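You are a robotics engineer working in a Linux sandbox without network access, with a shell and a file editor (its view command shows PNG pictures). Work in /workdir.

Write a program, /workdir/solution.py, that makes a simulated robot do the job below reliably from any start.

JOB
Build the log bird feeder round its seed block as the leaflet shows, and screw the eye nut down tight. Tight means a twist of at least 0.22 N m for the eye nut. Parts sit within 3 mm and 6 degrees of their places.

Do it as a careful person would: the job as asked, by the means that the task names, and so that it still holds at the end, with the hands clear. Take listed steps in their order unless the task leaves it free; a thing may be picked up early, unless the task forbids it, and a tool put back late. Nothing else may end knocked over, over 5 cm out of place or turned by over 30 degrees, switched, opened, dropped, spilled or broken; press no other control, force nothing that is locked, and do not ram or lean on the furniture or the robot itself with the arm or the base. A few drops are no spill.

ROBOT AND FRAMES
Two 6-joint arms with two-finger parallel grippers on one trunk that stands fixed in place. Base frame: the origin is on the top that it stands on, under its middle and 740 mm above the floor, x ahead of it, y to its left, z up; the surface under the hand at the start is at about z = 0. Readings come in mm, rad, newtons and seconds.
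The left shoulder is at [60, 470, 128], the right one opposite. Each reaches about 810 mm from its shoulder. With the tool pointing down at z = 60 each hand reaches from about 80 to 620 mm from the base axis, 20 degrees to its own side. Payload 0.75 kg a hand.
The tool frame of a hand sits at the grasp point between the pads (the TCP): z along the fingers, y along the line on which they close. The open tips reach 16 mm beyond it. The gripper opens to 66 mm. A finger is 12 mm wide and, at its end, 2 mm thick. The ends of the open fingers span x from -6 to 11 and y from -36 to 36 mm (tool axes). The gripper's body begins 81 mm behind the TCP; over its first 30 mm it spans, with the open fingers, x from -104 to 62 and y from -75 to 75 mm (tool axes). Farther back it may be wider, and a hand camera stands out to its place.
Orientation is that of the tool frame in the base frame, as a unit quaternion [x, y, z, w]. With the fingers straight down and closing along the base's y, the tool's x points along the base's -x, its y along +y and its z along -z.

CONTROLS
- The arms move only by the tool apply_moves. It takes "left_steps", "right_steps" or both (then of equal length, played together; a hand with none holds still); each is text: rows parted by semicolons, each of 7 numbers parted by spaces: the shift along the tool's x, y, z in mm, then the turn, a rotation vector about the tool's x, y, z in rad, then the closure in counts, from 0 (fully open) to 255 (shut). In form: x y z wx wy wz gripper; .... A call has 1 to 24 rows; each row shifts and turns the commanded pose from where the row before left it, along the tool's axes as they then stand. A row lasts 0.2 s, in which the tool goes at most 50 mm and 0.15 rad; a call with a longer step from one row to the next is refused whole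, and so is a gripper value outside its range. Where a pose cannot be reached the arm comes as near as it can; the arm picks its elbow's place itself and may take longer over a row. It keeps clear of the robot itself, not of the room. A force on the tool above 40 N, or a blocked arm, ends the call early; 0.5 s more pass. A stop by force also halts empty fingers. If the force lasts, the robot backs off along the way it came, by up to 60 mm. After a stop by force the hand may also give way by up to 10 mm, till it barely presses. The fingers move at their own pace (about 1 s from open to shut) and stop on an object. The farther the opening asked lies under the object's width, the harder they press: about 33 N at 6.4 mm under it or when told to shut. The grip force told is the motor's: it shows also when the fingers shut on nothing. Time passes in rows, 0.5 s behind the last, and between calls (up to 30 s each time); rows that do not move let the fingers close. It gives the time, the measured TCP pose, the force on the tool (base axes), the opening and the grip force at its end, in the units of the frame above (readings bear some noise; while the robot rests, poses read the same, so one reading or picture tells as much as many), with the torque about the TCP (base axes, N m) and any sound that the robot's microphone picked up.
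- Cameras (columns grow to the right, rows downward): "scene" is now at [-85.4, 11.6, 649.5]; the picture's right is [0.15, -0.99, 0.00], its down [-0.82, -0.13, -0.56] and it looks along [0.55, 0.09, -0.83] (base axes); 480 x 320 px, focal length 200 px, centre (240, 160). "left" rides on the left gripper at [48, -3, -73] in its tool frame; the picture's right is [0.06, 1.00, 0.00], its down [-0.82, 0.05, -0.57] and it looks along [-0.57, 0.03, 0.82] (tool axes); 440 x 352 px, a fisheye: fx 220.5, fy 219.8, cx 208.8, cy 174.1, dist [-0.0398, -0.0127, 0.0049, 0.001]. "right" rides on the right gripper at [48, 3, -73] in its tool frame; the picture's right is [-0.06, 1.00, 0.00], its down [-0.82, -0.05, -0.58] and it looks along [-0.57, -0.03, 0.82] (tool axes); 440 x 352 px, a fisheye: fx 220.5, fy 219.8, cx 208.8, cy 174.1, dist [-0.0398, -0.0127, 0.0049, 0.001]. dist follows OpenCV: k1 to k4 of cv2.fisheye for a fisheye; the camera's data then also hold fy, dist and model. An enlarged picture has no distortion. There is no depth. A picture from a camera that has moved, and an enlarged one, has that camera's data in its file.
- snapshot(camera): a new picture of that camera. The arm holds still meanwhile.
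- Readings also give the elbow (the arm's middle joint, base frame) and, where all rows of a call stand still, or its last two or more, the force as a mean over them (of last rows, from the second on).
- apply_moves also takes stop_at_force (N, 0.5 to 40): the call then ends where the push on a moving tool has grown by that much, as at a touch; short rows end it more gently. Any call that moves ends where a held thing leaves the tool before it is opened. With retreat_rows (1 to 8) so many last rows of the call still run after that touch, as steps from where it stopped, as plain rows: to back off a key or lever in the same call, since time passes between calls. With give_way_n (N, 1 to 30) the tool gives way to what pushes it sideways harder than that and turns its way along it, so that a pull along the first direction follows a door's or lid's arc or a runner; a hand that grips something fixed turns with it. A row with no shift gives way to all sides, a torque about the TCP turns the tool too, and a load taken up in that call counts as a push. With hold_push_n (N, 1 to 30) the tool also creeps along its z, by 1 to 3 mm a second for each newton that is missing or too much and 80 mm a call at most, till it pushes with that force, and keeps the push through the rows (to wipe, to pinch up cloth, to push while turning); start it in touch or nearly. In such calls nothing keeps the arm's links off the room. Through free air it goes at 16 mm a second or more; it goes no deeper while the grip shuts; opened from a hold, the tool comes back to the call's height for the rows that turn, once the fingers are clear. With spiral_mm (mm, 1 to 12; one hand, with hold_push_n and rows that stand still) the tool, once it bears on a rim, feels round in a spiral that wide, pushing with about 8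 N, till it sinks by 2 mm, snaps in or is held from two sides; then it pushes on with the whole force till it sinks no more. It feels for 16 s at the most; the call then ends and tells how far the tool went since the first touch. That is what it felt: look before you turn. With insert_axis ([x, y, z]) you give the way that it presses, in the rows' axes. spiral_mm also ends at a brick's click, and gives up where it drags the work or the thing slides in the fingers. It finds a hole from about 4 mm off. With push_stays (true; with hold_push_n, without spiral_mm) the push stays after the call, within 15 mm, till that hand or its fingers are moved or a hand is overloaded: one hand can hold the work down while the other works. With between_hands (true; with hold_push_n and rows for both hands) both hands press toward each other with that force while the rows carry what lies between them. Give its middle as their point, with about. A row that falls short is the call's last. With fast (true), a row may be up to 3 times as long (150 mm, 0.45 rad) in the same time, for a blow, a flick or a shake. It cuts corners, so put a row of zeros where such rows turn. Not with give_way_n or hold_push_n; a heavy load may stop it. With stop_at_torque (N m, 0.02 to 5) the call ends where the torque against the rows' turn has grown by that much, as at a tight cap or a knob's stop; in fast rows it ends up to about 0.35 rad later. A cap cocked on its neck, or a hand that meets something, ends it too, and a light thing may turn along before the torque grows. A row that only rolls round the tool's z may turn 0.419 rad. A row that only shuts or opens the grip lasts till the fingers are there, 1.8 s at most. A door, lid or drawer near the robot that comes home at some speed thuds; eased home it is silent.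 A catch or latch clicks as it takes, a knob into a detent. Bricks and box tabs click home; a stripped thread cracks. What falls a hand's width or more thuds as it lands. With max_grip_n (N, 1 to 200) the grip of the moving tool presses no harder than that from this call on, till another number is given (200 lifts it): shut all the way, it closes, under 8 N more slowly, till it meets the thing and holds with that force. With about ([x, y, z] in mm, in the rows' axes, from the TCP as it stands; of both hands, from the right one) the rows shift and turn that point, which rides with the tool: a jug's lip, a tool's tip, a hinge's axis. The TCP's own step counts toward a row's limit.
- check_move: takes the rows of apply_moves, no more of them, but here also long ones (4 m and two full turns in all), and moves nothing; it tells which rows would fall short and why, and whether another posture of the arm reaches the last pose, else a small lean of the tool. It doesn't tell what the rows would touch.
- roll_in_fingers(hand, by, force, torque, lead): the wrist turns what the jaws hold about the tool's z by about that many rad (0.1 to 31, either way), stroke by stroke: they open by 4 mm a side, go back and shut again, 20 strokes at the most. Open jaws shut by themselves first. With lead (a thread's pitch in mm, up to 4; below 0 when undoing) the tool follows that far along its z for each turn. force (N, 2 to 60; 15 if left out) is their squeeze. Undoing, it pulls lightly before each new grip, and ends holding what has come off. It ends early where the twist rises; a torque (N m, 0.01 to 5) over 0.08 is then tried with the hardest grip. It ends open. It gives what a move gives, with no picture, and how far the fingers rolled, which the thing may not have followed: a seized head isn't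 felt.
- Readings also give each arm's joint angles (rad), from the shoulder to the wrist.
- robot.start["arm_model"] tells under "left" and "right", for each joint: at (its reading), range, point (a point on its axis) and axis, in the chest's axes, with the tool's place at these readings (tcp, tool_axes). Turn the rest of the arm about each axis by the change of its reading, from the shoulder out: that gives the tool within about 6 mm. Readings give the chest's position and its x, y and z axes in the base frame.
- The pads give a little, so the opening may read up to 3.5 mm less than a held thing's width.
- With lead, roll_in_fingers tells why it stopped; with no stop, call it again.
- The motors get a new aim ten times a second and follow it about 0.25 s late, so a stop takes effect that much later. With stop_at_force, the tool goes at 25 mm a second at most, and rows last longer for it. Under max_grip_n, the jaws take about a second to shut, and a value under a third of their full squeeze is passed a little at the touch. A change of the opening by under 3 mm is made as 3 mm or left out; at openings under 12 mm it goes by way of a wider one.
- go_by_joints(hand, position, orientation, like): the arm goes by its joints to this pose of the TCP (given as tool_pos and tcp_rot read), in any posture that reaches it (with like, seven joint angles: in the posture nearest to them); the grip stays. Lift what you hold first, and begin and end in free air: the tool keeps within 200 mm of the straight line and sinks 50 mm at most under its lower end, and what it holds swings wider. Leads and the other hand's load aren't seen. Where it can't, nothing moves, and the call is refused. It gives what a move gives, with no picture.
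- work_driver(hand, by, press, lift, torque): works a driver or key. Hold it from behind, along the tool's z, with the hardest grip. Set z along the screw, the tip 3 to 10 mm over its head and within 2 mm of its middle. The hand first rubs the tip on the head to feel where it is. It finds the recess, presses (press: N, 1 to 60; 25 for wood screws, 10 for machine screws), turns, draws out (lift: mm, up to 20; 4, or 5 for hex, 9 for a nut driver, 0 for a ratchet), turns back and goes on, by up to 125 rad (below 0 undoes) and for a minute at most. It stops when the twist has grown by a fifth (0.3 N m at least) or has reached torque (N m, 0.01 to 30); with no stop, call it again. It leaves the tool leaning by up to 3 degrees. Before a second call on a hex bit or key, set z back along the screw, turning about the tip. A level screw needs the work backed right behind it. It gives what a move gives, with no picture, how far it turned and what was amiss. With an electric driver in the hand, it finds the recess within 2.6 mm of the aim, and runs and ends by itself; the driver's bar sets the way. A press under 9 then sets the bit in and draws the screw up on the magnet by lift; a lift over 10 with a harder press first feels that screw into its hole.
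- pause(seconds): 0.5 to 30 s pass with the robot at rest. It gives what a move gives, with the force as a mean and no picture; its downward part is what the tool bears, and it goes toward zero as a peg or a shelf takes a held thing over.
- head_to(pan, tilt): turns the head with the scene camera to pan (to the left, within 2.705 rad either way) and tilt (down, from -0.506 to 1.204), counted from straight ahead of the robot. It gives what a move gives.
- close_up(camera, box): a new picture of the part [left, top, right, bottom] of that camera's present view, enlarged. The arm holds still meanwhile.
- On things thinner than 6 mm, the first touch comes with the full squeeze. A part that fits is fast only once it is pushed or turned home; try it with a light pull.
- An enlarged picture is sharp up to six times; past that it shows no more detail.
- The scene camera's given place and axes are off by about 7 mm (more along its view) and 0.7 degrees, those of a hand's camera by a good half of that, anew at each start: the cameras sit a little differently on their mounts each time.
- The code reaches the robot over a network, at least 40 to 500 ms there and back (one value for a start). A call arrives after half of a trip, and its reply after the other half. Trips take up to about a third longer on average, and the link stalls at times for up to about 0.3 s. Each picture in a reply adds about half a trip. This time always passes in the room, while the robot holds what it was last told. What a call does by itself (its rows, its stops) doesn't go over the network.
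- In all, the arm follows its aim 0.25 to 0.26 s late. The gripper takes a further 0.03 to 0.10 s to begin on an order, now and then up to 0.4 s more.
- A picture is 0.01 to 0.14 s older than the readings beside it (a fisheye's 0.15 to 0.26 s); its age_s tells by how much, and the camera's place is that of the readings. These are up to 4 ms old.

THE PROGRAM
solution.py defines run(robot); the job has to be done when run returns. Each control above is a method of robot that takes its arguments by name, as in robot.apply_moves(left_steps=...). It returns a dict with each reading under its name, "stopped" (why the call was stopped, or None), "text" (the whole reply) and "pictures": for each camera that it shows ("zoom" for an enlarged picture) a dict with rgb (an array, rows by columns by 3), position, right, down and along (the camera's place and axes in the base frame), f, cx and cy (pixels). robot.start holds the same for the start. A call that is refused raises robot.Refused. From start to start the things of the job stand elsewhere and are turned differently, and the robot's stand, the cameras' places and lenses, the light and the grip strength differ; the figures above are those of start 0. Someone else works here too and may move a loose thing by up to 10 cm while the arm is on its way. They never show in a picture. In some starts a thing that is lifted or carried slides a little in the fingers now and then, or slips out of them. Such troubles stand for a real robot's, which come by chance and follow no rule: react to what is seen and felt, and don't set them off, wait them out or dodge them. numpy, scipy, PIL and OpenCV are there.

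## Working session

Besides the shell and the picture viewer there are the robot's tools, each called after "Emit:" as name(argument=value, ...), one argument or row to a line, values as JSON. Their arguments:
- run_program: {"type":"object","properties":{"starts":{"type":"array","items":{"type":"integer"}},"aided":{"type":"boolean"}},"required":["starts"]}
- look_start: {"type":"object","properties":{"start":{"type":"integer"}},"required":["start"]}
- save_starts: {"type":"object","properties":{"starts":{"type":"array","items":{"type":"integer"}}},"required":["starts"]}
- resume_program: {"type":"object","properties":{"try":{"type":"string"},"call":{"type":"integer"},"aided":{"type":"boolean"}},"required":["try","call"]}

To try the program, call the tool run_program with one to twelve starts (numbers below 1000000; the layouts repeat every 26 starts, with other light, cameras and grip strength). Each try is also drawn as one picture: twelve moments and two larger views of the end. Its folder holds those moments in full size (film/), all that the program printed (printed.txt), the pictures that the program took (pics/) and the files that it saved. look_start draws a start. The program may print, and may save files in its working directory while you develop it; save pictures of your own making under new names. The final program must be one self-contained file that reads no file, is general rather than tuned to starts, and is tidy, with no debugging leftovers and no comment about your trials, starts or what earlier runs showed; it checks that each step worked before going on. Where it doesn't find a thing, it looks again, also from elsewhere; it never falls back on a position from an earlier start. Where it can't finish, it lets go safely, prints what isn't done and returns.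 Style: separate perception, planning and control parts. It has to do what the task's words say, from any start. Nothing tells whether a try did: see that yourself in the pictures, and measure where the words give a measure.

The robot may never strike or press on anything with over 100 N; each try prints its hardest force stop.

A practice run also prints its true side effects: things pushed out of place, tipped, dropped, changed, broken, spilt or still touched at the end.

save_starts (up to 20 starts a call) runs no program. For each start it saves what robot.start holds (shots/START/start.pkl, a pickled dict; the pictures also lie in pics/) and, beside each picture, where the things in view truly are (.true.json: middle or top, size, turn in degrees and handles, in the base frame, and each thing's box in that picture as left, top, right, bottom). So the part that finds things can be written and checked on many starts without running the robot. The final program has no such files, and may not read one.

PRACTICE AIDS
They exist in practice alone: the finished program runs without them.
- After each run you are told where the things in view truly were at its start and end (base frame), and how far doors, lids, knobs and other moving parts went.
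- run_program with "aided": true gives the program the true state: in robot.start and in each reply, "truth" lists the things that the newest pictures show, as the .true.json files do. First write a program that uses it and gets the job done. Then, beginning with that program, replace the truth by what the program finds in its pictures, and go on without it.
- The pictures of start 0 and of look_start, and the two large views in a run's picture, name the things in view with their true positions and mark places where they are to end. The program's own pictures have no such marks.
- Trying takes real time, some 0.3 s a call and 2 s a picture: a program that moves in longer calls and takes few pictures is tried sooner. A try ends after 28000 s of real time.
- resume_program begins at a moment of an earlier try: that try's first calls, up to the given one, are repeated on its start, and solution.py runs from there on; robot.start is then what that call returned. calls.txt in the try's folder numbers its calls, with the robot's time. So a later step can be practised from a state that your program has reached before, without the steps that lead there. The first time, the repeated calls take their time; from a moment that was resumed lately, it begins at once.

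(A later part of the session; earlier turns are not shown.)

```bash
cd /workdir && cat src/c_vision.py
```

```text
# ======================================================================================
# Perception: pictures, and fitting shapes to them
# ======================================================================================

# Each material's colour as log(red / green), log(blue / green), log(green): mean and spread.
COLOURS = {
    WOOD: ((0.26, -0.42, 5.10), (0.10, 0.13, 0.35)), BOARD: ((0.30, -0.32, 4.75), (0.08, 0.08, 0.35)),
    RED: ((0.75, -0.17, 4.20), (0.16, 0.09, 0.50)), COPPER: ((0.54, -0.40, 4.35), (0.12, 0.12, 0.45)),
    SEED: ((0.17, -0.45, 4.85), (0.08, 0.16, 0.45)), ROOFING: ((-0.32, -0.25, 4.70), (0.07, 0.06, 0.45)),
    STEEL: ((0.00, -0.03, 4.85), (0.08, 0.08, 0.50)), TRAY: ((-0.10, 0.04, 4.95), (0.06, 0.06, 0.50)),
    MAT: ((-0.19, -0.14, 4.85), (0.05, 0.05, 0.40)), PAPER: ((0.02, -0.03, 5.30), (0.06, 0.06, 0.25)),
    BLACK: ((0.05, -0.06, 3.80), (0.08, 0.08, 0.45))}
LOOK_ALIKES = {(WOOD, BOARD): 0.6, (WOOD, SEED): 0.7, (BOARD, COPPER): 0.3, (RED, COPPER): 0.3, (ROOFING, MAT): 0.3,
               (STEEL, PAPER): 0.8, (STEEL, TRAY): 0.3, (STEEL, BLACK): 0.5, (BOARD, SEED): 0.3}


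def colour_tables():
    """For each of 64 ** 3 colours: the chance of each material, and how well each would explain it.

    The last colour stands for glare, which any light material may show.
    """
    red, green, blue = np.log(np.mgrid[:64, :64, :64].reshape(3, -1) * 4 + 8.0).astype(np.float32)
    feature = np.column_stack([red - green, blue - green, green])
    chance = np.full((len(feature), ANY + 1), 0.3, np.float32)
    for material, (mean, spread) in COLOURS.items():
        chance[:, material] = (1 + np.sum(((feature - mean) / spread) ** 2, axis=1) / 6) ** -4.5 / np.prod(spread)
    chance /= chance.sum(axis=1, keepdims=True)
    alike = np.eye(ANY + 1, dtype=np.float32)
    for (a, b), value in LOOK_ALIKES.items():
        alike[a, b] = alike[b, a] = value
    alike[MAT, ROOFING] = 0.85
    alike[[STEEL, BLACK, WOOD], COPPER] = 0.3, 0.3, 0.5
    alike[ANY], alike[:, ANY] = 0.3, 0.7
    alike[[TRAY, MAT, BLACK, BOARD, WOOD, ANY], STEEL] = 0.6, 0.4, 0.7, 0.4, 0.3, 0.5
    likeness = chance @ alike
    likeness[-1, [WOOD, SEED, TRAY]] = 0.7, 0.5, 0.3
    return chance, likeness


CHANCE, LIKENESS = colour_tables()


def information(shift_sigma, turn_sigma, frame=np.eye(4)):
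    """The weight of a belief about a pose that is good to so many mm and degrees along a frame's axes."""
    sigma = np.concatenate([np.broadcast_to(shift_sigma, 3), np.broadcast_to(turn_sigma, 3) * DEG])
    axes = np.kron(np.eye(2), frame[:3, :3])
    return axes / sigma ** 2 @ axes.T


class Body:
    """A rigid thing whose pose is kept relative to a parent body, or to the robot's base."""

    def __init__(self, local, shape=None, parent=None):
        self.local, self.shape, self.parent = local, shape, parent
        self.stamp = None

    @property
    def pose(self):
        return self.local if self.parent is None else self.parent.pose @ self.local

    @pose.setter
    def pose(self, value):
        self.local = value if self.parent is None else inverse(self.parent.pose) @ value

    @property
    def position(self):
        return self.pose[:3, 3]

    def attach(self, parent):
        where = self.pose
        self.parent = parent
        self.pose = where

    def rides_on(self, other):
        return self is other or (self.parent is not None and self.parent.rides_on(other))


class Part(Body):
    """A thing on the table. It is sure while it has been seen well enough to act on."""

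    def __init__(self, kind, where):
        super().__init__(where, kind.shape)
        self.kind, self.sure, self.mix_ups = kind, kind in FIXTURES, kind.mix_ups

    @property
    def middle(self):
        return carry(self.pose, self.kind.centre)


def given_pose(picture):
    axes = axes_from(picture['along'], picture['right'])
    return pose(picture['position'], axes)


class Camera(Body):
    """A camera, with the gains that take out its colour cast."""

    def __init__(self, local, parent=None):
        super().__init__(local, parent=parent)
        self.gains = np.ones(3)

    def balance(self, picture):
        """Set the gains so that the green mat in this picture gets its usual colour."""
        view = View(picture, self)
        pixels = view.project(np.mgrid[250:700:15, -650:650:15, 0:1].reshape(3, -1).T)
        colours = view.sample(view.smooth, pixels[view.shows(pixels)][None])[0] + 6
        greenish = colours[colours[:, 1] > colours[:, ::2].max(axis=1)]
        if len(greenish) > 50:
            red, blue, green = COLOURS[MAT][0]
            self.gains = np.exp([red + green, green, blue + green]) / np.median(greenish, axis=0)


class View(Body):
    """A picture with its lens. As a body it has x to the right, y down and z ahead."""

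    def __init__(self, picture, camera):
        super().__init__(np.eye(4), parent=camera)
        self.rgb = picture['rgb'].astype(np.float32)
        self.size = np.array(self.rgb.shape[1::-1])
        self.focal = np.array([picture['f'], picture.get('fy', picture['f'])])
        self.centre = np.array([picture['cx'], picture['cy']]) - 0.5
        self.distortion = picture.get('dist')
        self.smooth = cv2.GaussianBlur(self.rgb, (0, 0), 0.7)
        balanced = np.clip((self.smooth + 6) * camera.gains - 6, 0, 255).astype(np.int32)
        self.colour = (balanced // 4) @ (4096, 64, 1)
        glare = (balanced[..., 1] > 222) & (balanced[..., 0] > balanced[..., 2] + 10)
        self.colour[glare | (self.smooth[..., :2].min(axis=2) > 250)] = -1

    def _radius(self, angle):
        return angle * np.polyval([*self.distortion[::-1], 1], angle ** 2)

    def project(self, points):
        """Pixels of points given in the base frame."""
        local = carry(inverse(self.pose), points)
        if self.distortion is None:
            return self.centre + self.focal * local[..., :2] / np.maximum(local[..., 2:], 1e-3)
        off = np.maximum(np.linalg.norm(local[..., :2], axis=-1, keepdims=True), 1e-9)
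        angle = np.minimum(np.arctan2(off, local[..., 2:]), 1.5)
        return self.centre + self.focal * local[..., :2] / off * self._radius(angle)

    def rays(self, pixels):
        """Unit directions, in the base frame, in which these pixels look."""
        flat = (np.asarray(pixels, float) - self.centre) / self.focal
        depth = np.ones_like(flat[..., :1])
        if self.distortion is not None:
            radius = np.maximum(np.linalg.norm(flat, axis=-1, keepdims=True), 1e-9)
            table = np.linspace(0, 1.5, 300)
            angle = np.interp(radius, self._radius(table), table)
            flat, depth = flat / radius * np.sin(angle), np.cos(angle)
        return unit(np.concatenate([flat, depth], axis=-1) @ self.pose[:3, :3].T)

    def on_level(self, pixels, height):
        """Where the rays of these pixels meet a level plane."""
        rays = self.rays(pixels)
        return self.position + rays * (height - self.position[2]) / np.minimum(rays[..., 2:], -1e-3)

    def shows(self, pixels, border=3):
        inside = np.all((pixels >= border) & (pixels <= self.size - 1 - border), axis=-1)
        if self.distortion is not None:
            inside &= np.linalg.norm((pixels - self.centre) / self.focal, axis=-1) < 0.97
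        return inside

    def sample(self, image, pixels):
        """Values of an image of this view's size at a 2-D array of pixels."""
        return cv2.remap(image, pixels.astype(np.float32), None, cv2.INTER_LINEAR, borderMode=cv2.BORDER_REPLICATE)

    def likeness(self, pixels, materials):
        """How much the pixels look like these materials, from 0 to 1."""
        at = np.clip(pixels + 0.5, 0, self.size - 1).astype(int)
        return LIKENESS[self.colour[at[..., 1], at[..., 0]], materials]


def first_hit(bodies, eye, rays):
    """The multiple of each ray at which it first meets one of the bodies, and the material."""
    nearest, material = np.full(len(rays), np.inf), np.full(len(rays), ANY)
    for body in bodies:
        into = inverse(body.pose)
        reach, stuff = body.shape.entry(carry(into, eye), rays @ into[:3, :3].T)
        closer = reach < nearest
        nearest[closer], material[closer] = reach[closer], stuff[closer]
    return nearest, material


class Trace:
    """The edges of some bodies that a view should show, and what it shows across them."""

    STEP = 0.5
    SIDE = 2.0

    def __init__(self, view, bodies, blockers, thin=1):
        self.view, self.bodies = view, bodies
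        eye = view.position
        owner, local, points, tangents, lengths, rims, materials, outward = ([] for _ in range(8))
        for k, body in enumerate(bodies):
            where, shape = body.pose, body.shape
            index, rim = shape.outline(carry(inverse(where), eye))
            owner.append(np.full(len(index), k))
            local.append(shape.points[index])
            points.append(carry(where, shape.points[index]))
            tangents.append(shape.tangents[index] @ where[:3, :3].T)
            outward.append((shape.normals[0][index] + shape.normals[1][index]) @ where[:3, :3].T)
            lengths.append(shape.lengths[index])
            materials.append(shape.materials[index])
            rims.append(rim)
        owner, local, points, tangents, lengths, rims, materials, outward = (
            np.concatenate(a) for a in (owner, local, points, tangents, lengths, rims, materials, outward))
        pixels = view.project(points)
        along = (view.project(points + 0.1 * tangents) - pixels) * 10
        across = unit(along[:, ::-1] * (1, -1))
        across *= np.where(np.sum(across * (view.project(points + 0.1 * outward) - pixels), axis=1) < 0, -1, 1)[:, None]
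        span = np.linalg.norm(along, axis=1) * lengths
        keep = np.flatnonzero(view.shows(pixels) & (span > 0.2))[::thin]
        keep = keep[self._unhidden(blockers, points[keep] + 0.15 * outward[keep] - eye, owner[keep])]
        self.owner, self.local, self.rim, self.materials = owner[keep], local[keep], rims[keep], materials[keep]
        self.pixels, self.across, self.span = pixels[keep], across[keep], np.minimum(span[keep], 8.0) * thin
        sides = view.rays(self.pixels + self.SIDE * np.array([-1, 1])[:, None, None] * self.across).reshape(-1, 3)
        self.inside, self.outside = first_hit(blockers, eye, sides)[1].reshape(2, -1)
        self.inside = np.where(self.rim, self.materials, self.inside)

    def _unhidden(self, blockers, rays, owner):
        """Which of these rays reach their ends. A body that has sunk a little into another still shows."""
        clear = np.ones(len(rays), bool)
        for body in blockers:
            depth = (1 - first_hit([body], self.view.position, rays)[0]) * np.linalg.norm(rays, axis=1)
            clear &= depth < np.array([0.8 if body is each else 2.5 for each in self.bodies])[owner]
        return clear

    def colour_fit(self, pixels, side):
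        """How well the colours on both sides suit edges at these pixels (... x samples x 2)."""
        inner = self.view.likeness(pixels - side * self.across, self.inside)
        beyond = pixels + side * self.across
        outer = self.view.likeness(beyond, self.outside)
        other = 1 - self.view.likeness(beyond, self.inside)
        changed = np.maximum(outer, 0.8 * other) * (0.6 + 0.4 * other)
        return inner * np.where(self.inside == self.outside, outer, changed)

    def score(self, moves, side=2.0):
        """How well the colours suit the outline after each of these motions of the bodies."""
        use = (self.inside != self.outside) * self.span
        moved = np.einsum('mij,nj->mni', moves[:, :3, :3], self.points()) + moves[:, None, :3, 3]
        pixels = self.view.project(moved)
        return np.where(self.view.shows(pixels), self.colour_fit(pixels, side), 0.3) @ use / max(use.sum(), 1)

    def scan(self, reach):
        """Read the picture across each sample, so many pixels to both sides."""
        self.offsets = np.arange(-reach - 1, reach + 1.01, self.STEP)
        line = self.pixels + self.offsets[:, None, None] * self.across
        self.suits = 0.1 + 0.9 * np.minimum(self.colour_fit(line, self.SIDE).T / 0.4, 1)
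        self.strength = self._edge_strength(line.transpose(1, 0, 2))
        return self

    def _edge_strength(self, line):
        """How sharply the colour changes at each offset across each edge sample."""
        along = (self.across[:, ::-1] * (1, -1) * np.maximum(self.span, 2.5)[:, None])[:, None]
        lines = [self.view.sample(self.view.smooth, line + share * along) for share in (-0.4, -0.13, 0.13, 0.4)]
        colour = np.mean(lines, axis=0)
        change = np.gradient(colour, self.STEP, axis=1)
        grey = change.mean(axis=2, keepdims=True)
        level = np.sqrt(colour.mean(axis=(1, 2)) + 10)[:, None]
        return np.sqrt(grey[..., 0] ** 2 + 2 * np.sum((change - grey) ** 2, axis=2)) / level

    def points(self):
        points = np.empty_like(self.local)
        for k, body in enumerate(self.bodies):
            points[self.owner == k] = carry(body.pose, self.local[self.owner == k])
        return points

    def match(self, points, slack):
        """For each sample, how far off the best nearby edge of the picture is, and its weight."""
        now = np.sum((self.view.project(points) - self.pixels) * self.across, axis=1)
        left, mid, right = self.strength[:, :-2], self.strength[:, 1:-1], self.strength[:, 2:]
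        peak = (mid > left) & (mid >= right)
        summit = np.where(peak, (right - left) / (2 * (2 * mid - left - right) + 1e-9), 0)
        error = self.offsets[1:-1] + self.STEP * summit - now[:, None]
        merit = (peak * self.suits[:, 1:-1] * mid ** 2 / (mid ** 2 + 0.3 ** 2) * np.minimum(mid, 3) ** 0.3
                 * np.exp(-0.5 * (error / slack) ** 2))
        best = np.arange(len(points)), merit.argmax(axis=1)
        return error[best], np.minimum(merit[best], 1)

    def gradients(self, points):
        """How far each sample moves across its edge, in pixels per mm along the base axes."""
        pixels = self.view.project(points)
        return np.column_stack([np.sum((self.view.project(points + 0.01 * axis) - pixels) * self.across, axis=1)
                                for axis in np.eye(3)]) * 100


class Fit:
    """Moves the free bodies (things, hands, cameras) until the shapes lie on the pictures' edges.

    sights: rows of a view, the bodies to trace in it and those that may hide them;
    free maps each free body to the information of the belief that it is where it now is.
    """

    EDGE_NOISE = 2.0

    def __init__(self, sights, free):
        self.sights, self.free = sights, free
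        self.belief = {body: body.local for body in free}
        self.traces, self.covariance = [], None

    def run(self, slacks):
        for slack in slacks:
            traces = [Trace(view, bodies, list(dict.fromkeys([*bodies, *blockers])))
                      for view, bodies, blockers in self.sights if bodies]
            self.traces = [trace.scan(2.5 * slack) for trace in traces if len(trace.local)]
            for tighter in (1.0, 1.0, 0.8, 0.6):
                self._step(slack * tighter)
        return self

    def _step(self, slack):
        size = 6 * len(self.free)
        normal, gradient = np.zeros((size, size)), np.zeros(size)
        for k, (body, weight) in enumerate(self.free.items()):
            part = slice(6 * k, 6 * k + 6)
            believed = self.belief[body] if body.parent is None else body.parent.pose @ self.belief[body]
            normal[part, part] += weight
            gradient[part] += weight @ offset(believed, body.pose)
        for trace in self.traces:
            points = trace.points()
            error, merit = trace.match(points, slack)
            slope = trace.gradients(points)
            jacobian = np.zeros((len(points), size))
            for k, body in enumerate(self.free):
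                sign = np.array([each.rides_on(body) - trace.view.rides_on(body) for each in trace.bodies])[trace.owner]
                moment = np.cross(points - body.position, slope)
                jacobian[:, 6 * k:6 * k + 6] = sign[:, None] * np.hstack([slope, moment])
            weight = merit * trace.span / 4 / (self.EDGE_NOISE * max(1, slack / 2)) ** 2
            normal += jacobian.T @ (jacobian * weight[:, None])
            gradient += jacobian.T @ (weight * error)
        self.covariance = np.linalg.inv(normal)
        steps = (self.covariance @ gradient).reshape(-1, 6)
        for body, step in zip(self.free, steps):
            body.pose = nudge(body.pose, step)

    def support(self, *bodies, creases=False):
        """The share of these bodies' outline that lies on edges, and its visible length in pixels."""
        good = total = 0.0
        for trace in self.traces:
            mine = np.array([body in bodies for body in trace.bodies])[trace.owner] & (trace.rim | creases)
            merit = trace.match(trace.points(), 1.2)[1]
            good += np.sum((merit * trace.span)[mine])
            total += np.sum(trace.span[mine])
        return good / max(total, 1), total

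    def covariance_of(self, body):
        k = 6 * list(self.free).index(body)
        return self.covariance[k:k + 6, k:k + 6]

    def undo(self, bodies):
        for body in bodies:
            body.local = self.belief[body]


def weighed(support, least=70.0):
    """The share of an outline that lies on edges, made less where under so many pixels of it are in sight."""
    share, length = support
    return share * min(length / least, 1)


def swing_into_place(views, mover, pivot, bodies, blockers, degrees):
    """Turn the mover, which carries the cameras, about a pivot until the colours suit the bodies best."""
    look = views[0].pose[:3, :3]
    for step, side in ((degrees / 5, 3.0), (degrees / 15, 2.0)):
        turns = np.array(list(itertools.product(range(-5, 6), range(-5, 6), (-3, 0, 3)))) * step * DEG @ look.T
        moves = np.array([shift(*pivot) @ pose(axes=rotation(t)) @ shift(*-pivot) for t in turns])
        traces = [Trace(view, bodies, blockers, thin=3) for view in views]
        score = sum(trace.score(moves, side) * trace.span.sum() for trace in traces)
        mover.pose = inverse(moves[np.argmax(score)]) @ mover.pose


def best_slide(view, bodies, blockers, frame, reach, degrees):
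    """Where the colours suit some bodies best, as the first one slides and turns in a frame's x-y plane.

    Returns that pose of the first body, and by how much it suits better than the present one.
    """
    mover, start = bodies[0], bodies[0].pose
    steps = np.linspace(-reach, reach, 2 * min(int(reach / 3), 16) + 1)
    moves = np.array([shift(*frame[:3, :2] @ step) for step in itertools.product(steps, steps)])
    angles = np.linspace(-degrees, degrees, 2 * int(degrees / 6) + 1)
    turned = [frame @ turn(Z, angle) @ inverse(frame) @ start for angle in angles]
    scores = []
    for where in turned:
        mover.pose = where
        scores.append(Trace(view, bodies, blockers, thin=3).score(moves, 4.0))
    mover.pose = start
    k, m = np.unravel_index(np.argmax(scores), np.shape(scores))
    return moves[m] @ turned[k], scores[k][m] - scores[len(angles) // 2][len(moves) // 2]


def best_fit(sights, part, starts, belief, slacks=(4.0, 2.0, 1.2)):
    """Fit a part from each of these poses, and leave it where most of its edges are found; a tie goes to the first."""
    options = []
    for start in starts:
        part.pose = start
        fit = Fit([(view, [part], blockers) for view, _, blockers in sights], {part: belief}).run(slacks)
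        share, length = fit.support(part, creases=True)
        options.append(((share - 0.25 + 0.02 * (not options)) * length, part.pose, fit.support(part)))
    _, part.pose, support = max(options, key=lambda option: option[0])
    return support


def correlation(signal, patterns, weights):
    """How well a signal suits each of some patterns, from -1 to 1. A faint signal suits none."""
    weights = weights / weights.sum()
    signal, patterns = signal - signal @ weights, patterns - (patterns @ weights)[:, None]
    return patterns @ (signal * weights) / np.sqrt((patterns ** 2 @ weights + 0.02) * (signal ** 2 @ weights + 0.02))


def notch_scores(view, blockers, log, end, rolls):
    """How well a view shows the notch at one end of a log, rolled on by each of these angles; and how much that counts.

    On the log's round face, unrolled into rows along it, the notch is a patch with dark or bright ends and sharp sides.
    """
    eye = carry(inverse(log.pose), view.position)
    angles = np.arctan2(eye[1], eye[2]) + np.linspace(-0.78, 0.78, 57) * np.arccos(min(LOG_R / np.hypot(*eye[1:]), 1))
    along, around = np.meshgrid(end * (NOTCH_AT + np.linspace(-17, 17, 69)), angles)
    points = carry(log.pose, np.dstack([along, LOG_R * np.sin(around), LOG_R * np.cos(around)]))
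    pixels, rays = view.project(points), (points - view.position).reshape(-1, 3)
    reach = first_hit([body for body in blockers if body is not log], view.position, rays)[0].reshape(along.shape)
    lengths = np.linalg.norm(pixels[:, -1] - pixels[:, 0], axis=1)
    weights = (view.shows(pixels) & (reach > 0.99)).all(axis=1) * np.minimum(lengths / 68, 1) ** 2
    if np.count_nonzero(weights) < 20:
        return np.zeros(len(rolls)), 0.0
    shade = np.sqrt(view.sample(view.smooth, pixels) + 10)
    steps = np.linalg.norm(shade[:, 4:] - shade[:, :-4], axis=2)
    ends = steps[:, 6:17].max(axis=1) + steps[:, -17:-6].max(axis=1) - 2 * np.median(steps, axis=1)
    patch = shade[:, 17:-17].mean(axis=1) - np.hstack([shade[:, :8], shade[:, -8:]]).mean(axis=1)
    sides = np.linalg.norm(np.gradient(patch, axis=0), axis=1)
    off = np.abs(wrapped(angles / DEG + rolls[:, None], 180)) * DEG / np.arccos(NOTCH_FLAT / LOG_R)
    by_ends = correlation(np.log(np.maximum(ends, 0) + 0.2), np.sqrt(np.maximum(1.08 - off ** 2, 0)), weights)
    by_sides = correlation(np.log(sides + 0.05), np.exp(-0.5 * ((off - 1) / 0.06) ** 2), weights)
    return (2 * by_ends + by_sides) / 3, weights.sum()


def mend_roll(sights, log, margin):
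    """Roll a log to where its notches show, if they show clearly and by a margin better than at its present roll."""
    rolls = np.arange(-90, 90, 2.0)
    scores, masses = zip(*(notch_scores(view, blockers, log, end, rolls)
                           for view, _, blockers in sights for end in (-1, 1)))
    scores = np.dot(masses, scores) / (sum(masses) + 3)
    if scores.max() > max(0.45, scores[len(rolls) // 2] + margin):
        log.pose = log.pose @ turn(X, rolls[np.argmax(scores)])
```

```bash
cd /workdir && cat src/d_search.py; cat t84.py t85.py
```

```text
# ======================================================================================
# Perception: finding the parts
# ======================================================================================

def find_table(view):
    """The table, as the outline of the patches of mat at its level."""
    points = np.moveaxis(np.mgrid[0:800:4, -800:800:4, 0:1][..., 0], 0, -1)
    pixels = view.project(points)
    mat = (view.shows(pixels) & (view.likeness(pixels, MAT) > 0.3)).astype(np.uint8)
    patch = points[cv2.morphologyEx(mat, cv2.MORPH_OPEN, np.ones((6, 6))) > 0][:, :2]
    corners = cv2.approxPolyDP(cv2.convexHull(patch.astype(np.float32)), 6, True)[:, 0]
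    return Body(np.eye(4), Backdrop([Solid(extrude(corners, 2, -2, 0), MAT)], step=40.0))


def surroundings(table):
    """The room that the arms keep out of: the furniture beside the table, and the mast of the head."""
    low, high = table.shape.low[1] - 25, table.shape.high[1] + 50
    boxes = [((0, low - 300, 0), (900, low, 230)), ((0, high, 0), (900, high + 300, 230)), ((0, -60, 0), (70, 60, 600))]
    return Body(np.eye(4), Shape([Solid(block(*box), ANY) for box in boxes], step=200.0))


def on_table(table, part):
    return table.shape.distance(part.position[None] * (1, 1, 0))[0] < 40 + part.kind.size / 2


def rest_belief(kind, height=None, slip=6.0, swing=8.0, tilt=np.inf):
    """The information about a part that lies somewhere near here, on a level top."""
    tilt = min(kind.wobble, tilt)
    return information((slip, slip, height or min(0.05 + kind.wobble / 2, 2.0)), (tilt, tilt, swing))


def levelling(kind, poses):
    """The rotation vector that takes a part in a pose (or in each of several) to the nearest of its ways to lie."""
    ups = kind.lyings[np.argmax(poses[..., 2, :3] @ kind.lyings[:, 2, :3].T, axis=-1), 2, :3]
    return np.cross(np.einsum('...ij,...j->...i', poses[..., :3, :3], ups), Z)


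def levelled(kind, where):
    return nudge(where @ shift(*kind.centre), np.array([0, 0, 0, *levelling(kind, where)])) @ shift(*-kind.centre)


def lower(part, eye, grounds):
    """Level a part (but for the nut), and slide it along the line of sight till it rests on the grounds or table."""
    if part.kind is not NUT:
        part.pose = levelled(part.kind, part.pose)
    play = np.array([(x, y, 0.0) for x, y in itertools.product((-4, -2, 0, 2, 4), repeat=2)])
    for _ in range(2):
        gap = part.position[2]
        if part.kind not in FIXTURES:
            edges = carry(part.pose, part.shape.points)
            dots = (edges[np.argsort(edges[:, 2])[:len(edges) // 2:2]] + play[:, None]).reshape(-1, 3)
            above = part.position + 1e5 * Z
            gaps = np.minimum((first_hit(grounds, above, dots - above)[0] - 1) * 1e5, dots[:, 2])
            gap = np.where(gaps > gaps.mean() - 60, gaps, np.inf).reshape(len(play), -1).min(axis=1).max()
        ray = part.position - eye
        part.pose = shift(*(ray * -gap / ray[2])) @ part.pose


def distinct(kind, poses, scores, count, spacing):
    """Indices of the poses with the best scores, of which no two put the part in nearly the same place."""
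    marks = carry(poses[:, None] @ kind.alike, kind.shape.high[None])[:, :, 0]
    chosen, left = [], np.argsort(-scores)
    while len(left) and len(chosen) < count:
        chosen.append(left[0])
        left = left[np.maximum(np.linalg.norm(marks[left] - marks[left[0], 0], axis=2).min(axis=1),
                               np.linalg.norm(poses[left, :3, 3] - poses[left[0], :3, 3], axis=1)) > spacing]
    return chosen


class Silhouettes:
    """The cells of a grid that a small part covers, seen along z, in thousands of turns about its middle."""

    CELL, SIDE, PLAY = 1.6, 32, 7

    def __init__(self, kind):
        self.turns = np.tile(np.eye(4), (6000, 1, 1))
        self.turns[:, :3, :3] = Rotation.from_quat(np.random.default_rng(0).normal(size=(6000, 4))).as_matrix()
        self.turns = self.turns @ shift(*-kind.centre)
        cells = (carry(self.turns, kind.shape.skin)[..., :2] / self.CELL + self.SIDE / 2).astype(int)
        self.masks = np.zeros((6000, self.SIDE ** 2), np.float32)
        np.put_along_axis(self.masks, cells @ (self.SIDE, 1), self.CELL ** 2, axis=1)

    def match(self, worth):
        """For each turn, the pose in which the part covers the most worth (a function of points), and that sum."""
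        half = self.SIDE // 2 + self.PLAY
        patch = worth((np.moveaxis(np.mgrid[-half:half, -half:half, 0:1][..., 0], 0, -1) + (0.5, 0.5, 0)) * self.CELL)
        windows = np.lib.stride_tricks.sliding_window_view(patch, (self.SIDE, self.SIDE))
        sums = self.masks @ windows.reshape(-1, self.SIDE ** 2).T
        poses, best = self.turns.copy(), np.column_stack(np.unravel_index(sums.argmax(axis=1), windows.shape[:2]))
        poses[:, :2, 3] += (best - self.PLAY) * self.CELL
        return poses, sums.max(axis=1)


NUT_OUTLINES = Silhouettes(NUT)


class Search:
    """Finds parts in a view, where they explain its colours better than the known bodies do."""

    PITCH = 2
    SAMPLES = 160

    def __init__(self, view, table, known, seed):
        self.view, self.table, self.known = view, table, []
        self.random = np.random.default_rng(seed)
        self.size = view.size // self.PITCH
        self.pixels = np.mgrid[:self.size[1], :self.size[0]][::-1].reshape(2, -1).T * self.PITCH
        self.rays = view.rays(self.pixels)
        self.likeness = LIKENESS[view.colour[self.pixels[:, 1], self.pixels[:, 0]]]
        self.reach, self.material = np.full(len(self.rays), np.inf), np.full(len(self.rays), ANY)
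        self.speckle = self._contrast(5, 11, 0.04)
        for body in (table, *known):
            self.add(body)

    def _contrast(self, wide, blur, full):
        """How much each pixel's brightness stands out from that of a window so wide, from 0 to 1."""
        grey = self.view.rgb.mean(axis=2).astype(np.uint8)
        contrast = cv2.blur(np.abs(np.log((grey + 8.0) / (cv2.medianBlur(grey, wide) + 8.0))), (blur, blur))
        return np.minimum(contrast[self.pixels[:, 1], self.pixels[:, 0]] / full, 1)

    def add(self, body):
        self.known.append(body)
        reach, material = first_hit([body], self.view.position, self.rays)
        closer = reach < self.reach
        self.reach[closer], self.material[closer] = reach[closer], material[closer]
        self.gains = None

    def _gains(self):
        """For each pixel and material, how much better it would explain the pixel.

        Seed is speckled; wood in the shade looks much like copper; what the leaflet shows does not count.
        """
        expected = np.where(self.material == ANY, 0.6, self.likeness[np.arange(len(self.rays)), self.material])
        gains = self.likeness - expected[:, None]
        gains[:, SEED] = self.likeness[:, SEED] * self.speckle ** 2 - expected
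        gains[np.isin(self.material, (WOOD, BOARD, RED, SEED)), COPPER] *= 0.45
        gains[self.material == PAPER] = 0
        return gains

    def gain(self, kind, poses):
        """For each pose, how much better such a part there would explain the colours (-1 to 1)."""
        shape, few = kind.looks, slice(self.SAMPLES * (4 if kind in FIXTURES else 1))
        points = carry(poses, shape.skin[few])
        toward = self.view.position - points
        distance = np.linalg.norm(toward, axis=-1)
        normals = shape.skin_normals[few] @ np.swapaxes(poses[:, :3, :3], 1, 2)
        weight = np.maximum(np.sum(toward * normals, axis=-1), 0)
        pixels = self.view.project(points)
        cell = np.clip(pixels / self.PITCH + 0.5, 0, self.size - 1).astype(int) @ (1, self.size[0])
        seen = self.view.shows(pixels) & (distance < self.reach[cell] + (0 if kind in FIXTURES else 25))
        return np.sum(self.gains[cell, shape.skin_materials[few]] * weight * seen, axis=1) / (weight.sum(axis=1) + 1e-9)

    def guesses(self, kind, rest, tries=5000, keep=60):
        """The best few poses of a part that lies in this way: random guesses, bred toward more gain."""
        shape, random = kind.looks, self.random
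        merit = np.maximum(self.gains[:, np.unique(shape.skin_materials)].max(axis=1) - 0.2, 0) ** 2
        merit = merit * (self.material != ANY) + 1e-9
        picks = random.choice(len(merit), tries, p=merit / merit.sum())
        pixels, poses = self.pixels[picks], np.tile(rest, (tries, 1, 1))
        if kind not in FIXTURES:
            behind = self.view.position[2] + self.rays[picks, 2] * np.minimum(self.reach[picks], 1e4)
            poses[:, 2, 3] += np.where(np.arange(tries) % 3, 10, np.clip(behind, 0, 200))
        poses[:, :3] = about(2, random.uniform(0, 2 * np.pi, tries)) @ poses[:, :3]
        spots = np.einsum('nij,nj->ni', poses[:, :3, :3], random.choice(shape.skin, tries)) + poses[:, :3, 3]
        poses[:, :3, 3] += self.view.on_level(pixels, spots[:, 2:]) - spots
        size = kind.size
        for spread in (1.0, 0.6, 0.35, 0.2, 0.1):
            poses = self._best(kind, poses, keep, size * spread / 8)[0]
            young = np.repeat(poses, 16, axis=0)
            young[:, :3, :3] = about(2, random.normal(size=len(young)) * 25 * DEG * spread) @ young[:, :3, :3]
            young[:, :2, 3] += random.normal(size=(len(young), 2)) * size / 8 * spread
            poses = np.vstack([poses, young])
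            keep = keep * 3 // 4
        return self._best(kind, poses, 6, size / 6)

    def _best(self, kind, poses, count, spacing):
        gain = self.gain(kind, poses)
        chosen = distinct(kind, poses, gain, count, spacing)
        return poses[chosen], gain[chosen]

    def _steel(self):
        """A picture of how much each pixel looks like steel on bare ground: it glints, and it mirrors the warm room."""
        scale, size = self.view.focal[0] / (1.2 * self.view.position[2]), self.size[::-1]
        at = self.pixels[:, 1], self.pixels[:, 0]
        colour = cv2.GaussianBlur(self.view.rgb, (0, 0), max(0.5 * scale, 0.8))[at] + 8
        redness = np.log(colour[:, 0] / colour[:, 1]).reshape(size)
        disc = cv2.getStructuringElement(cv2.MORPH_ELLIPSE, (int(26 * scale / self.PITCH) | 1,) * 2)
        on_tray = redness.ravel()[self.material == TRAY]
        least = np.percentile(on_tray, 30) if len(on_tray) else -1
        ground = np.maximum(cv2.morphologyEx(redness, cv2.MORPH_OPEN, disc), least)
        warmth = np.clip((redness - ground) / 0.06 - 0.3, 0, 1)
        grey = self.likeness[:, [STEEL, TRAY, MAT, BLACK]].max(axis=1)
        glint = (grey * self._contrast(int(26 * scale) | 1, 1, 0.25)).reshape(size)
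        plain, bare = (cv2.erode(np.isin(self.material, materials).astype(np.uint8).reshape(size), np.ones((7, 7)))
                       for materials in ((TRAY, MAT), (TRAY, MAT, BOARD)))
        wooden = CHANCE[self.view.colour[at]][:, [WOOD, SEED]].sum(axis=1).reshape(size)
        return (np.where(plain, 1 - (1 - warmth) * (1 - 0.4 * glint), glint * bare) * (1 - wooden)).astype(np.float32)

    def _nut_guesses(self, steel, spot):
        """Poses, resting or leaning, in which the nut's silhouette covers most steel round a spot; and that area."""
        frame = pose(spot, axes_from(spot - self.view.position, X))
        poses, covered = NUT_OUTLINES.match(lambda cells: steel(carry(frame, cells)) - 0.3)
        poses = frame @ poses
        lean = np.linalg.norm(levelling(NUT, poses), axis=1)
        fits = covered > max(60, covered.max() / 2)
        resting, leaning = (poses[kept][distinct(NUT, poses[kept], covered[kept], 9, 9.0)]
                            for kept in (fits & (lean < 0.3), fits & (lean > 0.3) & (lean < 0.7)))
        guesses = [*(levelled(NUT, where) for where in resting), *leaning]
        rises = [8 - carry(guess, NUT.dots)[:, 2].min() for guess in guesses]
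        sight = frame[:3, 2] / frame[2, 2]
        return [shift(*(sight * rise)) @ guess for guess, rise in zip(guesses, rises)], covered.max()

    def _find_nut(self):
        """The nut, which may lean any way: at one of the largest spots of steel, in the turn whose edges suit best."""
        view, picture = self.view, self._steel()

        def steel(points):
            pixels = view.project(points)
            return view.sample(picture, pixels / self.PITCH) * view.shows(pixels)

        points = np.moveaxis(np.mgrid[240:800:2, -700:700:2, 20:21][..., 0], 0, -1)
        distance = np.linalg.norm(points - view.position, axis=-1)
        areas = steel(points) ** 2 * (view.position[2] - 20) / distance * (distance < 2 * view.focal[0])
        areas = cv2.GaussianBlur(areas, (0, 0), 5)
        trays = [body for body in self.known if body.shape is PARTS_TRAY.shape]
        best, support, least = None, 0.0, areas.max() / 2
        for _ in range(3):
            spot = points.reshape(-1, 3)[np.argmax(areas)]
            guesses, covered = self._nut_guesses(steel, spot) if areas.max() > least else ([], 0)
            areas[np.linalg.norm(points - spot, axis=-1) < 40] = 0
            if guesses:
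                nut = Part(NUT, guesses[0])
                share = best_fit([(view, [nut], self.known)], nut, guesses, rest_belief(NUT, 6.0, 10.0))[0]
                nut.mix_ups = [inverse(nut.pose) @ guess for guess in guesses]
                on_tray = any(apart(tray.pose, nut.pose)[0] < 190 for tray in trays)
                merit = share + covered / 800 - (0.1 if on_tray else 0.25)
                best, support = max((best, support), (nut, merit), key=lambda option: option[1])
        return best, support

    def find(self, kind):
        """The likeliest further part of this kind, and the share of its outline that the view bears out."""
        if kind is NUT:
            return self._find_nut()
        if self.gains is None:
            self.gains = self._gains()
        guesses = [guess for rest in kind.rests for guess in zip(*self.guesses(kind, rest))]
        for rack in (body for body in self.known if body.shape is RACK.shape and kind is LOG):
            guesses += zip(rack.pose @ RACK_SLOTS, self.gain(kind, rack.pose @ RACK_SLOTS) * 1.1)
        guesses.sort(key=lambda guess: -guess[1])
        best, merit, support = None, 0.0, 0.0
        for where, gain in guesses:
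            if gain < max(0.1, 0.6 * guesses[0][1]) or support > 0.85:
                break
            body = Body(where, kind.looks)
            fit = Fit([(self.view, [body], self.known)], {body: rest_belief(kind, 12.0, 10.0)})
            fit.run((12.0, 6.0, 3.0, 1.5)[kind not in FIXTURES:])
            share, gain = weighed(fit.support(body)), self.gain(kind, body.pose[None])[0]
            part = Part(kind, body.pose)
            if on_table(self.table, part) and gain > 0.1 and share * gain ** 0.5 > merit:
                best, merit, support = part, share * gain ** 0.5, share
        return best, support


class World:
    """What is known of the things on the table. It is stale when something is not where it was."""

    def __init__(self):
        self.table, self.room, self.parts, self.stale = None, None, [], False
        self.last_seen, self.searches = {}, 0

    def of(self, *kinds):
        return [part for part in self.parts if part.kind in kinds]

    def loose(self, *kinds):
        """The parts that still lie about."""
        return [part for part in self.of(*kinds or KINDS) if part.parent is None and part.kind not in FIXTURES]

    def lacks(self, kind):
        return len(self.of(kind)) < kind.count

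    @property
    def floor(self):
        return next(iter(self.of(FLOOR)), None)

    def feeder(self):
        """The floor, and the parts that sit on it."""
        return [self.floor] + [part for part in self.parts if part.parent is self.floor]

    def on_seat(self, kind, seat):
        return [part for part in self.of(kind) if part.parent is self.floor and apart(part.local, seat)[0] < 14]

    def open_steps(self):
        """The steps that have empty seats: each a kind of part and those seats."""
        steps = [(kind, [seat for seat in seats if not self.on_seat(kind, seat)]) for kind, seats in STEPS]
        return [step for step in steps if step[1]]

    def doubt_top(self):
        """Cast doubt on the parts of the last step that has been begun."""
        layers = [[part for seat in seats for part in self.on_seat(kind, seat)] for kind, seats in STEPS]
        for part in next((layer for layer in layers[::-1] if layer), ()):
            part.sure = False

    def forget(self, part):
        self.last_seen[part.kind] = part.middle
        self.parts.remove(part)

    def discover(self, view, kinds, blockers, bars):
        """Add and return the lacking parts of these kinds that the view shows.

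        The bars are ever lower shares of outline that have to show. Bits of other things look
        like the nut, so it comes last and has to meet the first bar.
        """
        count = len(self.parts)
        rounds = [(bar, [kind for kind in kinds if kind is not NUT]) for bar in bars]
        for bar, sought in [*rounds, (bars[0], [NUT] * (NUT in kinds))]:
            lacking = [kind for kind in sought if self.lacks(kind)]
            self.searches += 1
            search = lacking and Search(view, self.table, [*self.parts, *blockers], self.searches)
            for kind in lacking:
                while self.lacks(kind):
                    part, support = search.find(kind)
                    if support < bar:
                        break
                    search.add(part)
                    self.parts.append(part)
        return self.parts[count:]


from off import *
ims=[]
for run in sys.argv[1:]:
    J,_=thaw(run,sorted((os.path.basename(p)[:-4] for p in glob.glob(f'/workdir/runs/{run}/cp_*.bin')),key=lambda s:int(s[3:]))[0])
    rb=Replay(run);R=rb.R
    for arm in J.rig.arms:
        cs=[n for n,(c,k,r) in R.items() if c=='close_up' and k['camera']==arm.side and n<26][:3]
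        for n in cs:
            arm.read(R[n-1][2]);v=View(load_pic(rb.P[n]),arm.camera)
            v2=View(load_pic(rb.P[n]),arm.camera);v2.rgb=255*(v2.rgb/255)**0.6
            tr=overlay(v,arm.tips,arm.roots,1);m=np.any(tr!=v.rgb[:,:,::-1].astype(np.uint8),axis=2)
            im=v2.rgb[:,:,::-1].astype(np.uint8).copy();im[m]=tr[m];ims.append(im)
        print(arm.side,P6(arm.camera.local),Fit([(v,arm.tips,arm.roots)],{arm.camera:information(.01,.001)}).run((1,)).support(*arm.tips))
grid(ims,3,'/tmp/m.png')
from off import *
import pickle
def load(run):
    cache=f'/tmp/cal_{run}.pkl'
    if os.path.exists(cache): return pickle.load(open(cache,'rb'))
    f=open(f'/workdir/runs/{run}/replies.pkl','rb');R={}
    for _ in range(30):
        n,c,k,r=pickle.load(f);R[n]=(c,k,r)
    pics=sorted((int(os.path.basename(p).split('_')[0]),p) for p in glob.glob(f'/workdir/runs/{run}/pics/*.png'))
    P=dict(zip([n for n,(c,k,r) in R.items() if c in('snapshot','close_up')],[p for n,p in pics if n]))
    out={}
    for side in ('left','right'):
        ns=[n for n,(c,k,r) in R.items() if c in('snapshot','close_up') and k['camera']==side and n<24][:4]
        r=R[ns[1]-1][2];pic=load_pic(P[ns[0]])
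        reading=pose(R[ns[0]-1][2][side+'_tool_pos'],Rotation.from_quat(R[ns[0]-1][2][side+'_tcp_rot']).as_matrix())
        out[side]=(R[ns[0]-1][2],inverse(reading)@given_pose(pic),pic,[(R[n-1][2][side+'_opening'],load_pic(P[n])) for n in ns[1:]],reading)
    pickle.dump(out,open(cache,'wb'));return out
class A: pass
def calib(run,side):
    r,given,pic,shots,reading=load(run)[side]
    arm=A();arm.side=side;arm.hand=Body(reading);arm.camera=Camera(given,arm.hand);it=iter(shots);st={}
    def spread(o):
        op,st['p']=next(it);b=gripper_bodies(arm.hand,op);arm.tips,arm.roots=b[:2],b[2:4];st.setdefault('all',[]).append((st['p'],arm.tips,arm.roots))
    arm.spread=spread
    e=Eyes(None,None);e._picture=lambda c,box=None: pic if box is None else st['p']
    t=time.time();e.calibrate_hand(arm);t=time.time()-t
    S=[(View(p,arm.camera),t_,r_) for p,t_,r_ in st['all']]
    f=Fit(S,{arm.camera:information(.01,.001)}).run((1,))
    return arm,S,[f.support(*[t_[k] for _,t_,_ in S])[0] for k in (0,1)],D6(arm.camera.local,given),t
if __name__=='__main__':
  for run in sorted(os.path.basename(p) for p in glob.glob('/workdir/runs/'+sys.argv[1])):
    try: out=[calib(run,s) for s in ('left','right')]
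    except Exception as e: print(run,'x',repr(e)[:60]);continue
    print(run[:3],run[9:],*['%.2f %.2f %s %.1fs'%(*o[2],o[3],o[4]) for o in out],'<<<'*int(min(min(o[2]) for o in out)<0.6))
```

```bash
cd /workdir && python3 t85.py '04[4-8]_*' | cut -c1-170; python3 t84.py 048_start196
```

```text
044 101 0.88 0.86 [ 0.4  0.4 -0.9 -0.  -0.2 -0.1] 0.2s 0.41 0.78 [-3.1  0.8  1.5  0.3 -0.1  0.1] 0.2s <<<
044 104 0.87 0.90 [ 2.4 -0.2 -2.2 -0.4 -0.1 -0.2] 0.2s 0.78 0.73 [ 1.4  2.1 -1.4 -0.  -0.1  0.1] 0.2s 
044 107 0.85 0.83 [-1.  -2.6  2.8  0.  -0.1 -0.1] 0.2s 0.75 0.81 [-1.6  0.1 -6.5  0.1 -0.2  0.2] 0.2s 
044 108 0.78 0.85 [-3.3  3.3  7.4 -0.1 -0.  -0.3] 0.2s 0.54 0.57 [-2.1 -3.5  3.9 -0.1 -0.  -0.1] 0.2s <<<
044 110 0.93 0.83 [-1.7  0.1 -0.9  0.1  0.1 -0.5] 0.2s 0.72 0.79 [0.2 1.2 8.7 0.5 0.3 0.1] 0.2s 
044 86 0.81 0.84 [ 4.1  0.7 -4.6 -0.3 -0.4 -0. ] 0.2s 0.86 0.80 [-2.2  3.5  3.3  0.3  0.2  0.1] 0.2s 
044 87 0.78 0.82 [ 1.6 -1.2  3.1  0.1  0.4 -0.3] 0.2s 0.90 0.72 [ 2.2 -0.  -6.4  0.1  0.3  0.1] 0.2s 
044 91 0.89 0.97 [  3.6   1.2 -10.8  -0.1  -0.2  -0.1] 0.2s 0.47 0.75 [-7.9 -2.7  4.6 -0.  -0.5  0.5] 0.2s <<<
045 114 0.80 0.73 [-3.3 -2.8  7.9  0.  -0.1 -0.7] 0.2s 0.68 0.64 [ 1.4  2.9 -5.4 -0.  -0.  -0. ] 0.2s 
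045 116 0.89 0.84 [ 0.7 -2.6  1.   0.1 -0.  -0.4] 0.2s 0.82 0.71 [-5.8 -0.5  2.2  0.3 -0.2  0.5] 0.2s 
045 118 0.83 0.81 [-4.   0.6  5.1  0.2  0.3 -0.1] 0.2s 0.64 0.77 [-4.8  2.3  3.1  0.3 -0.1 -0.4] 0.2s 
045 119 0.77 0.74 [ 2.1  1.5 -0.1 -0.3 -0.1 -0. ] 0.2s 0.85 0.79 [ 0.6  1.8 -5.3 -0.1 -0.1  0.2] 0.2s 
045 120 0.81 0.85 [ 4.4 -0.8  4.9  0.2  0.2 -0.2] 0.2s 0.72 0.71 [1.4 0.3 0.5 0.3 0.1 0. ] 0.2s 
045 122 0.79 0.84 [-1.8 -1.5  5.6 -0.2 -0.1  0.1] 0.2s 0.53 0.52 [-4.7 -1.3  4.8 -0.  -0.2  0.2] 0.2s <<<
045 123 0.93 0.85 [-0.6  0.2 -1.   0.2 -0.   0.4] 0.2s 0.94 0.82 [-7.7  2.5  1.   0.1 -0.4  0.4] 0.2s 
045 124 0.86 0.81 [ 4.3  0.2 -3.5 -0.3  0.  -0.2] 0.2s 0.59 0.61 [ 1.3 -0.6 -4.9  0.1 -0.2 -0. ] 0.2s <<<
046 125 0.83 0.88 [ 0.7  2.   5.1  0.2 -0.1 -0.3] 0.2s 0.70 0.79 [ 2.9  4.4 -1.9  0.1 -0.5  0. ] 0.2s 
046 126 0.86 0.89 [ 0.4 -2.1  1.   0.3  0.1 -0.3] 0.2s 0.80 0.77 [-2.2  2.2  2.9  0.1 -0.3  0.4] 0.2s 
046 128 0.78 0.88 [ 2.3 -2.7  3.2 -0.1  0.   0. ] 0.2s 0.87 0.77 [-5.4 -0.3  4.6  0.2 -0.1  0.1] 0.2s 
046 129 0.84 0.87 [ 0.6  2.1 -2.9 -0.2  0.  -0. ] 0.2s 0.72 0.86 [ 1.6 -3.8 -4.9  0.1 -0.  -0.1] 0.2s 
046 140 0.78 0.85 [ 0.8 -3.1  1.  -0.2 -0.1 -0.1] 0.2s 0.84 0.85 [-1.   4.8 -1.3 -0.1 -0.3  0. ] 0.2s 
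046 143 0.85 0.91 [ 0.2  1.1  4.2 -0.1  0.1 -0.4] 0.3s 0.63 0.79 [-3.5  0.3  5.9  0.2 -0.4 -0.1] 0.3s 
046 149 0.95 0.70 [-0.2 -1.2 -4.3 -0.2  0.3 -0.2] 0.2s 0.89 0.77 [-5.2  4.4  3.7  0.2 -0.3  0.3] 0.2s 
046 150 0.95 0.88 [-4.1  2.3 -2.   0.  -0.2 -0.1] 0.2s 0.87 0.79 [-0.5  2.2  7.1 -0.1  0.   0. ] 0.2s 
047 157 0.94 0.93 [ 1.5 -5.5 -1.3  0.1 -0.1  0.3] 0.2s 0.90 0.74 [10.7  1.4 -7.7 -0.2 -0.1  0.1] 0.2s 
047 158 0.87 0.89 [ 1.3  2.8  3.   0.2 -0.2 -0.2] 0.2s 0.95 0.82 [ 3.8 -0.1 -3.1  0.2 -0.3  0.4] 0.2s 
047 161 0.84 0.95 [-1.6  0.1 -2.8  0.2 -0.2 -0.2] 0.2s 0.85 0.75 [ 3.2  0.7 -6.   0.1  0.  -0.1] 0.2s 
047 163 0.79 0.64 [ 4.1 -3.7  2.4 -0.   0.4 -0.2] 0.2s 0.89 0.74 [-2.3  0.9  1.6  0.4 -0.3 -0.2] 0.2s 
047 164 0.84 0.90 [-5.   0.9  3.3 -0.1 -0.2  0. ] 0.2s 0.96 0.79 [-6.3  1.1  0.4 -0.3  0.  -0.1] 0.2s 
047 167 0.84 0.95 [ 2.  -4.2 -4.   0.2  0.3  0.1] 0.2s 0.92 0.69 [ 0.3  2.1 -0.9  0.1 -0.2  0.2] 0.2s 
047 173 0.86 0.85 [ 4.4 -0.8 -5.2 -0.5  0.1  0.2] 0.2s 0.68 0.77 [ 0.2  1.1 -0.7  0.3 -0.1  0.1] 0.2s 
047 179 0.82 0.91 [-9.3  0.5  9.2 -0.3  0.2  0. ] 0.2s 0.72 0.70 [-5.4 -5.6  8.8  0.1 -0.1  0. ] 0.2s 
048 180 0.74 0.82 [-2.  -2.1  5.3 -0.1 -0.4  0. ] 0.2s 0.72 0.79 [ 0.2 -0.7 -4.  -0.2 -0.1  0.2] 0.2s 
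048 181 0.87 0.82 [-8.  -3.6 -0.4 -0.3 -0.2 -0.7] 0.2s 0.74 0.70 [-2.   0.6 -0.3  0.2 -0.3  0. ] 0.2s 
048 184 0.94 0.96 [ 3.7 -0.4 -0.8  0.3 -0.3 -0.1] 0.2s 0.93 0.75 [-0.2  1.8 -4.   0.5 -0.1 -0.4] 0.2s 
048 186 0.82 0.89 [-2.5 -2.2  4.7 -0.3  0.5 -0.3] 0.2s 0.82 0.64 [  3.2  -4.5 -10.3   0.2   0.   -0. ] 0.2s 
048 188 0.91 0.90 [-6.1 -1.4  5.  -0.2  0.  -0.2] 0.2s 0.85 0.86 [ 0.4 -1.6  1.2  0.1 -0.4  0. ] 0.2s 
048 190 0.84 0.87 [ 3.9  2.3 -6.6  0.3 -0.2 -0.2] 0.2s 0.72 0.77 [ 4.5  1.  -4.  -0.1  0.1 -0.1] 0.2s 
048 192 0.77 0.74 [-2.7  2.9  5.4  0.1 -0.3  0. ] 0.2s 0.53 0.66 [ 0.  -2.   1.   0.1 -0.2  0.2] 0.2s <<<
048 196 0.90 0.89 [-0.2  1.2  2.3 -0.5  0.3  0.3] 0.2s 0.18 0.48 [-0.4  2.4 -1.6  0.5  0.2 -0.2] 0.6s <<<
left [ 47.5  -0.9 -71.   86.9   0.4 -34.9] (np.float64(0.8505527996030225), np.float64(620.0325272985527))
right [ 47.1   5.3 -74.1  93.2  -0.6 -35. ] (np.float64(0.23079393674969598), np.float64(619.2443094567625))
```

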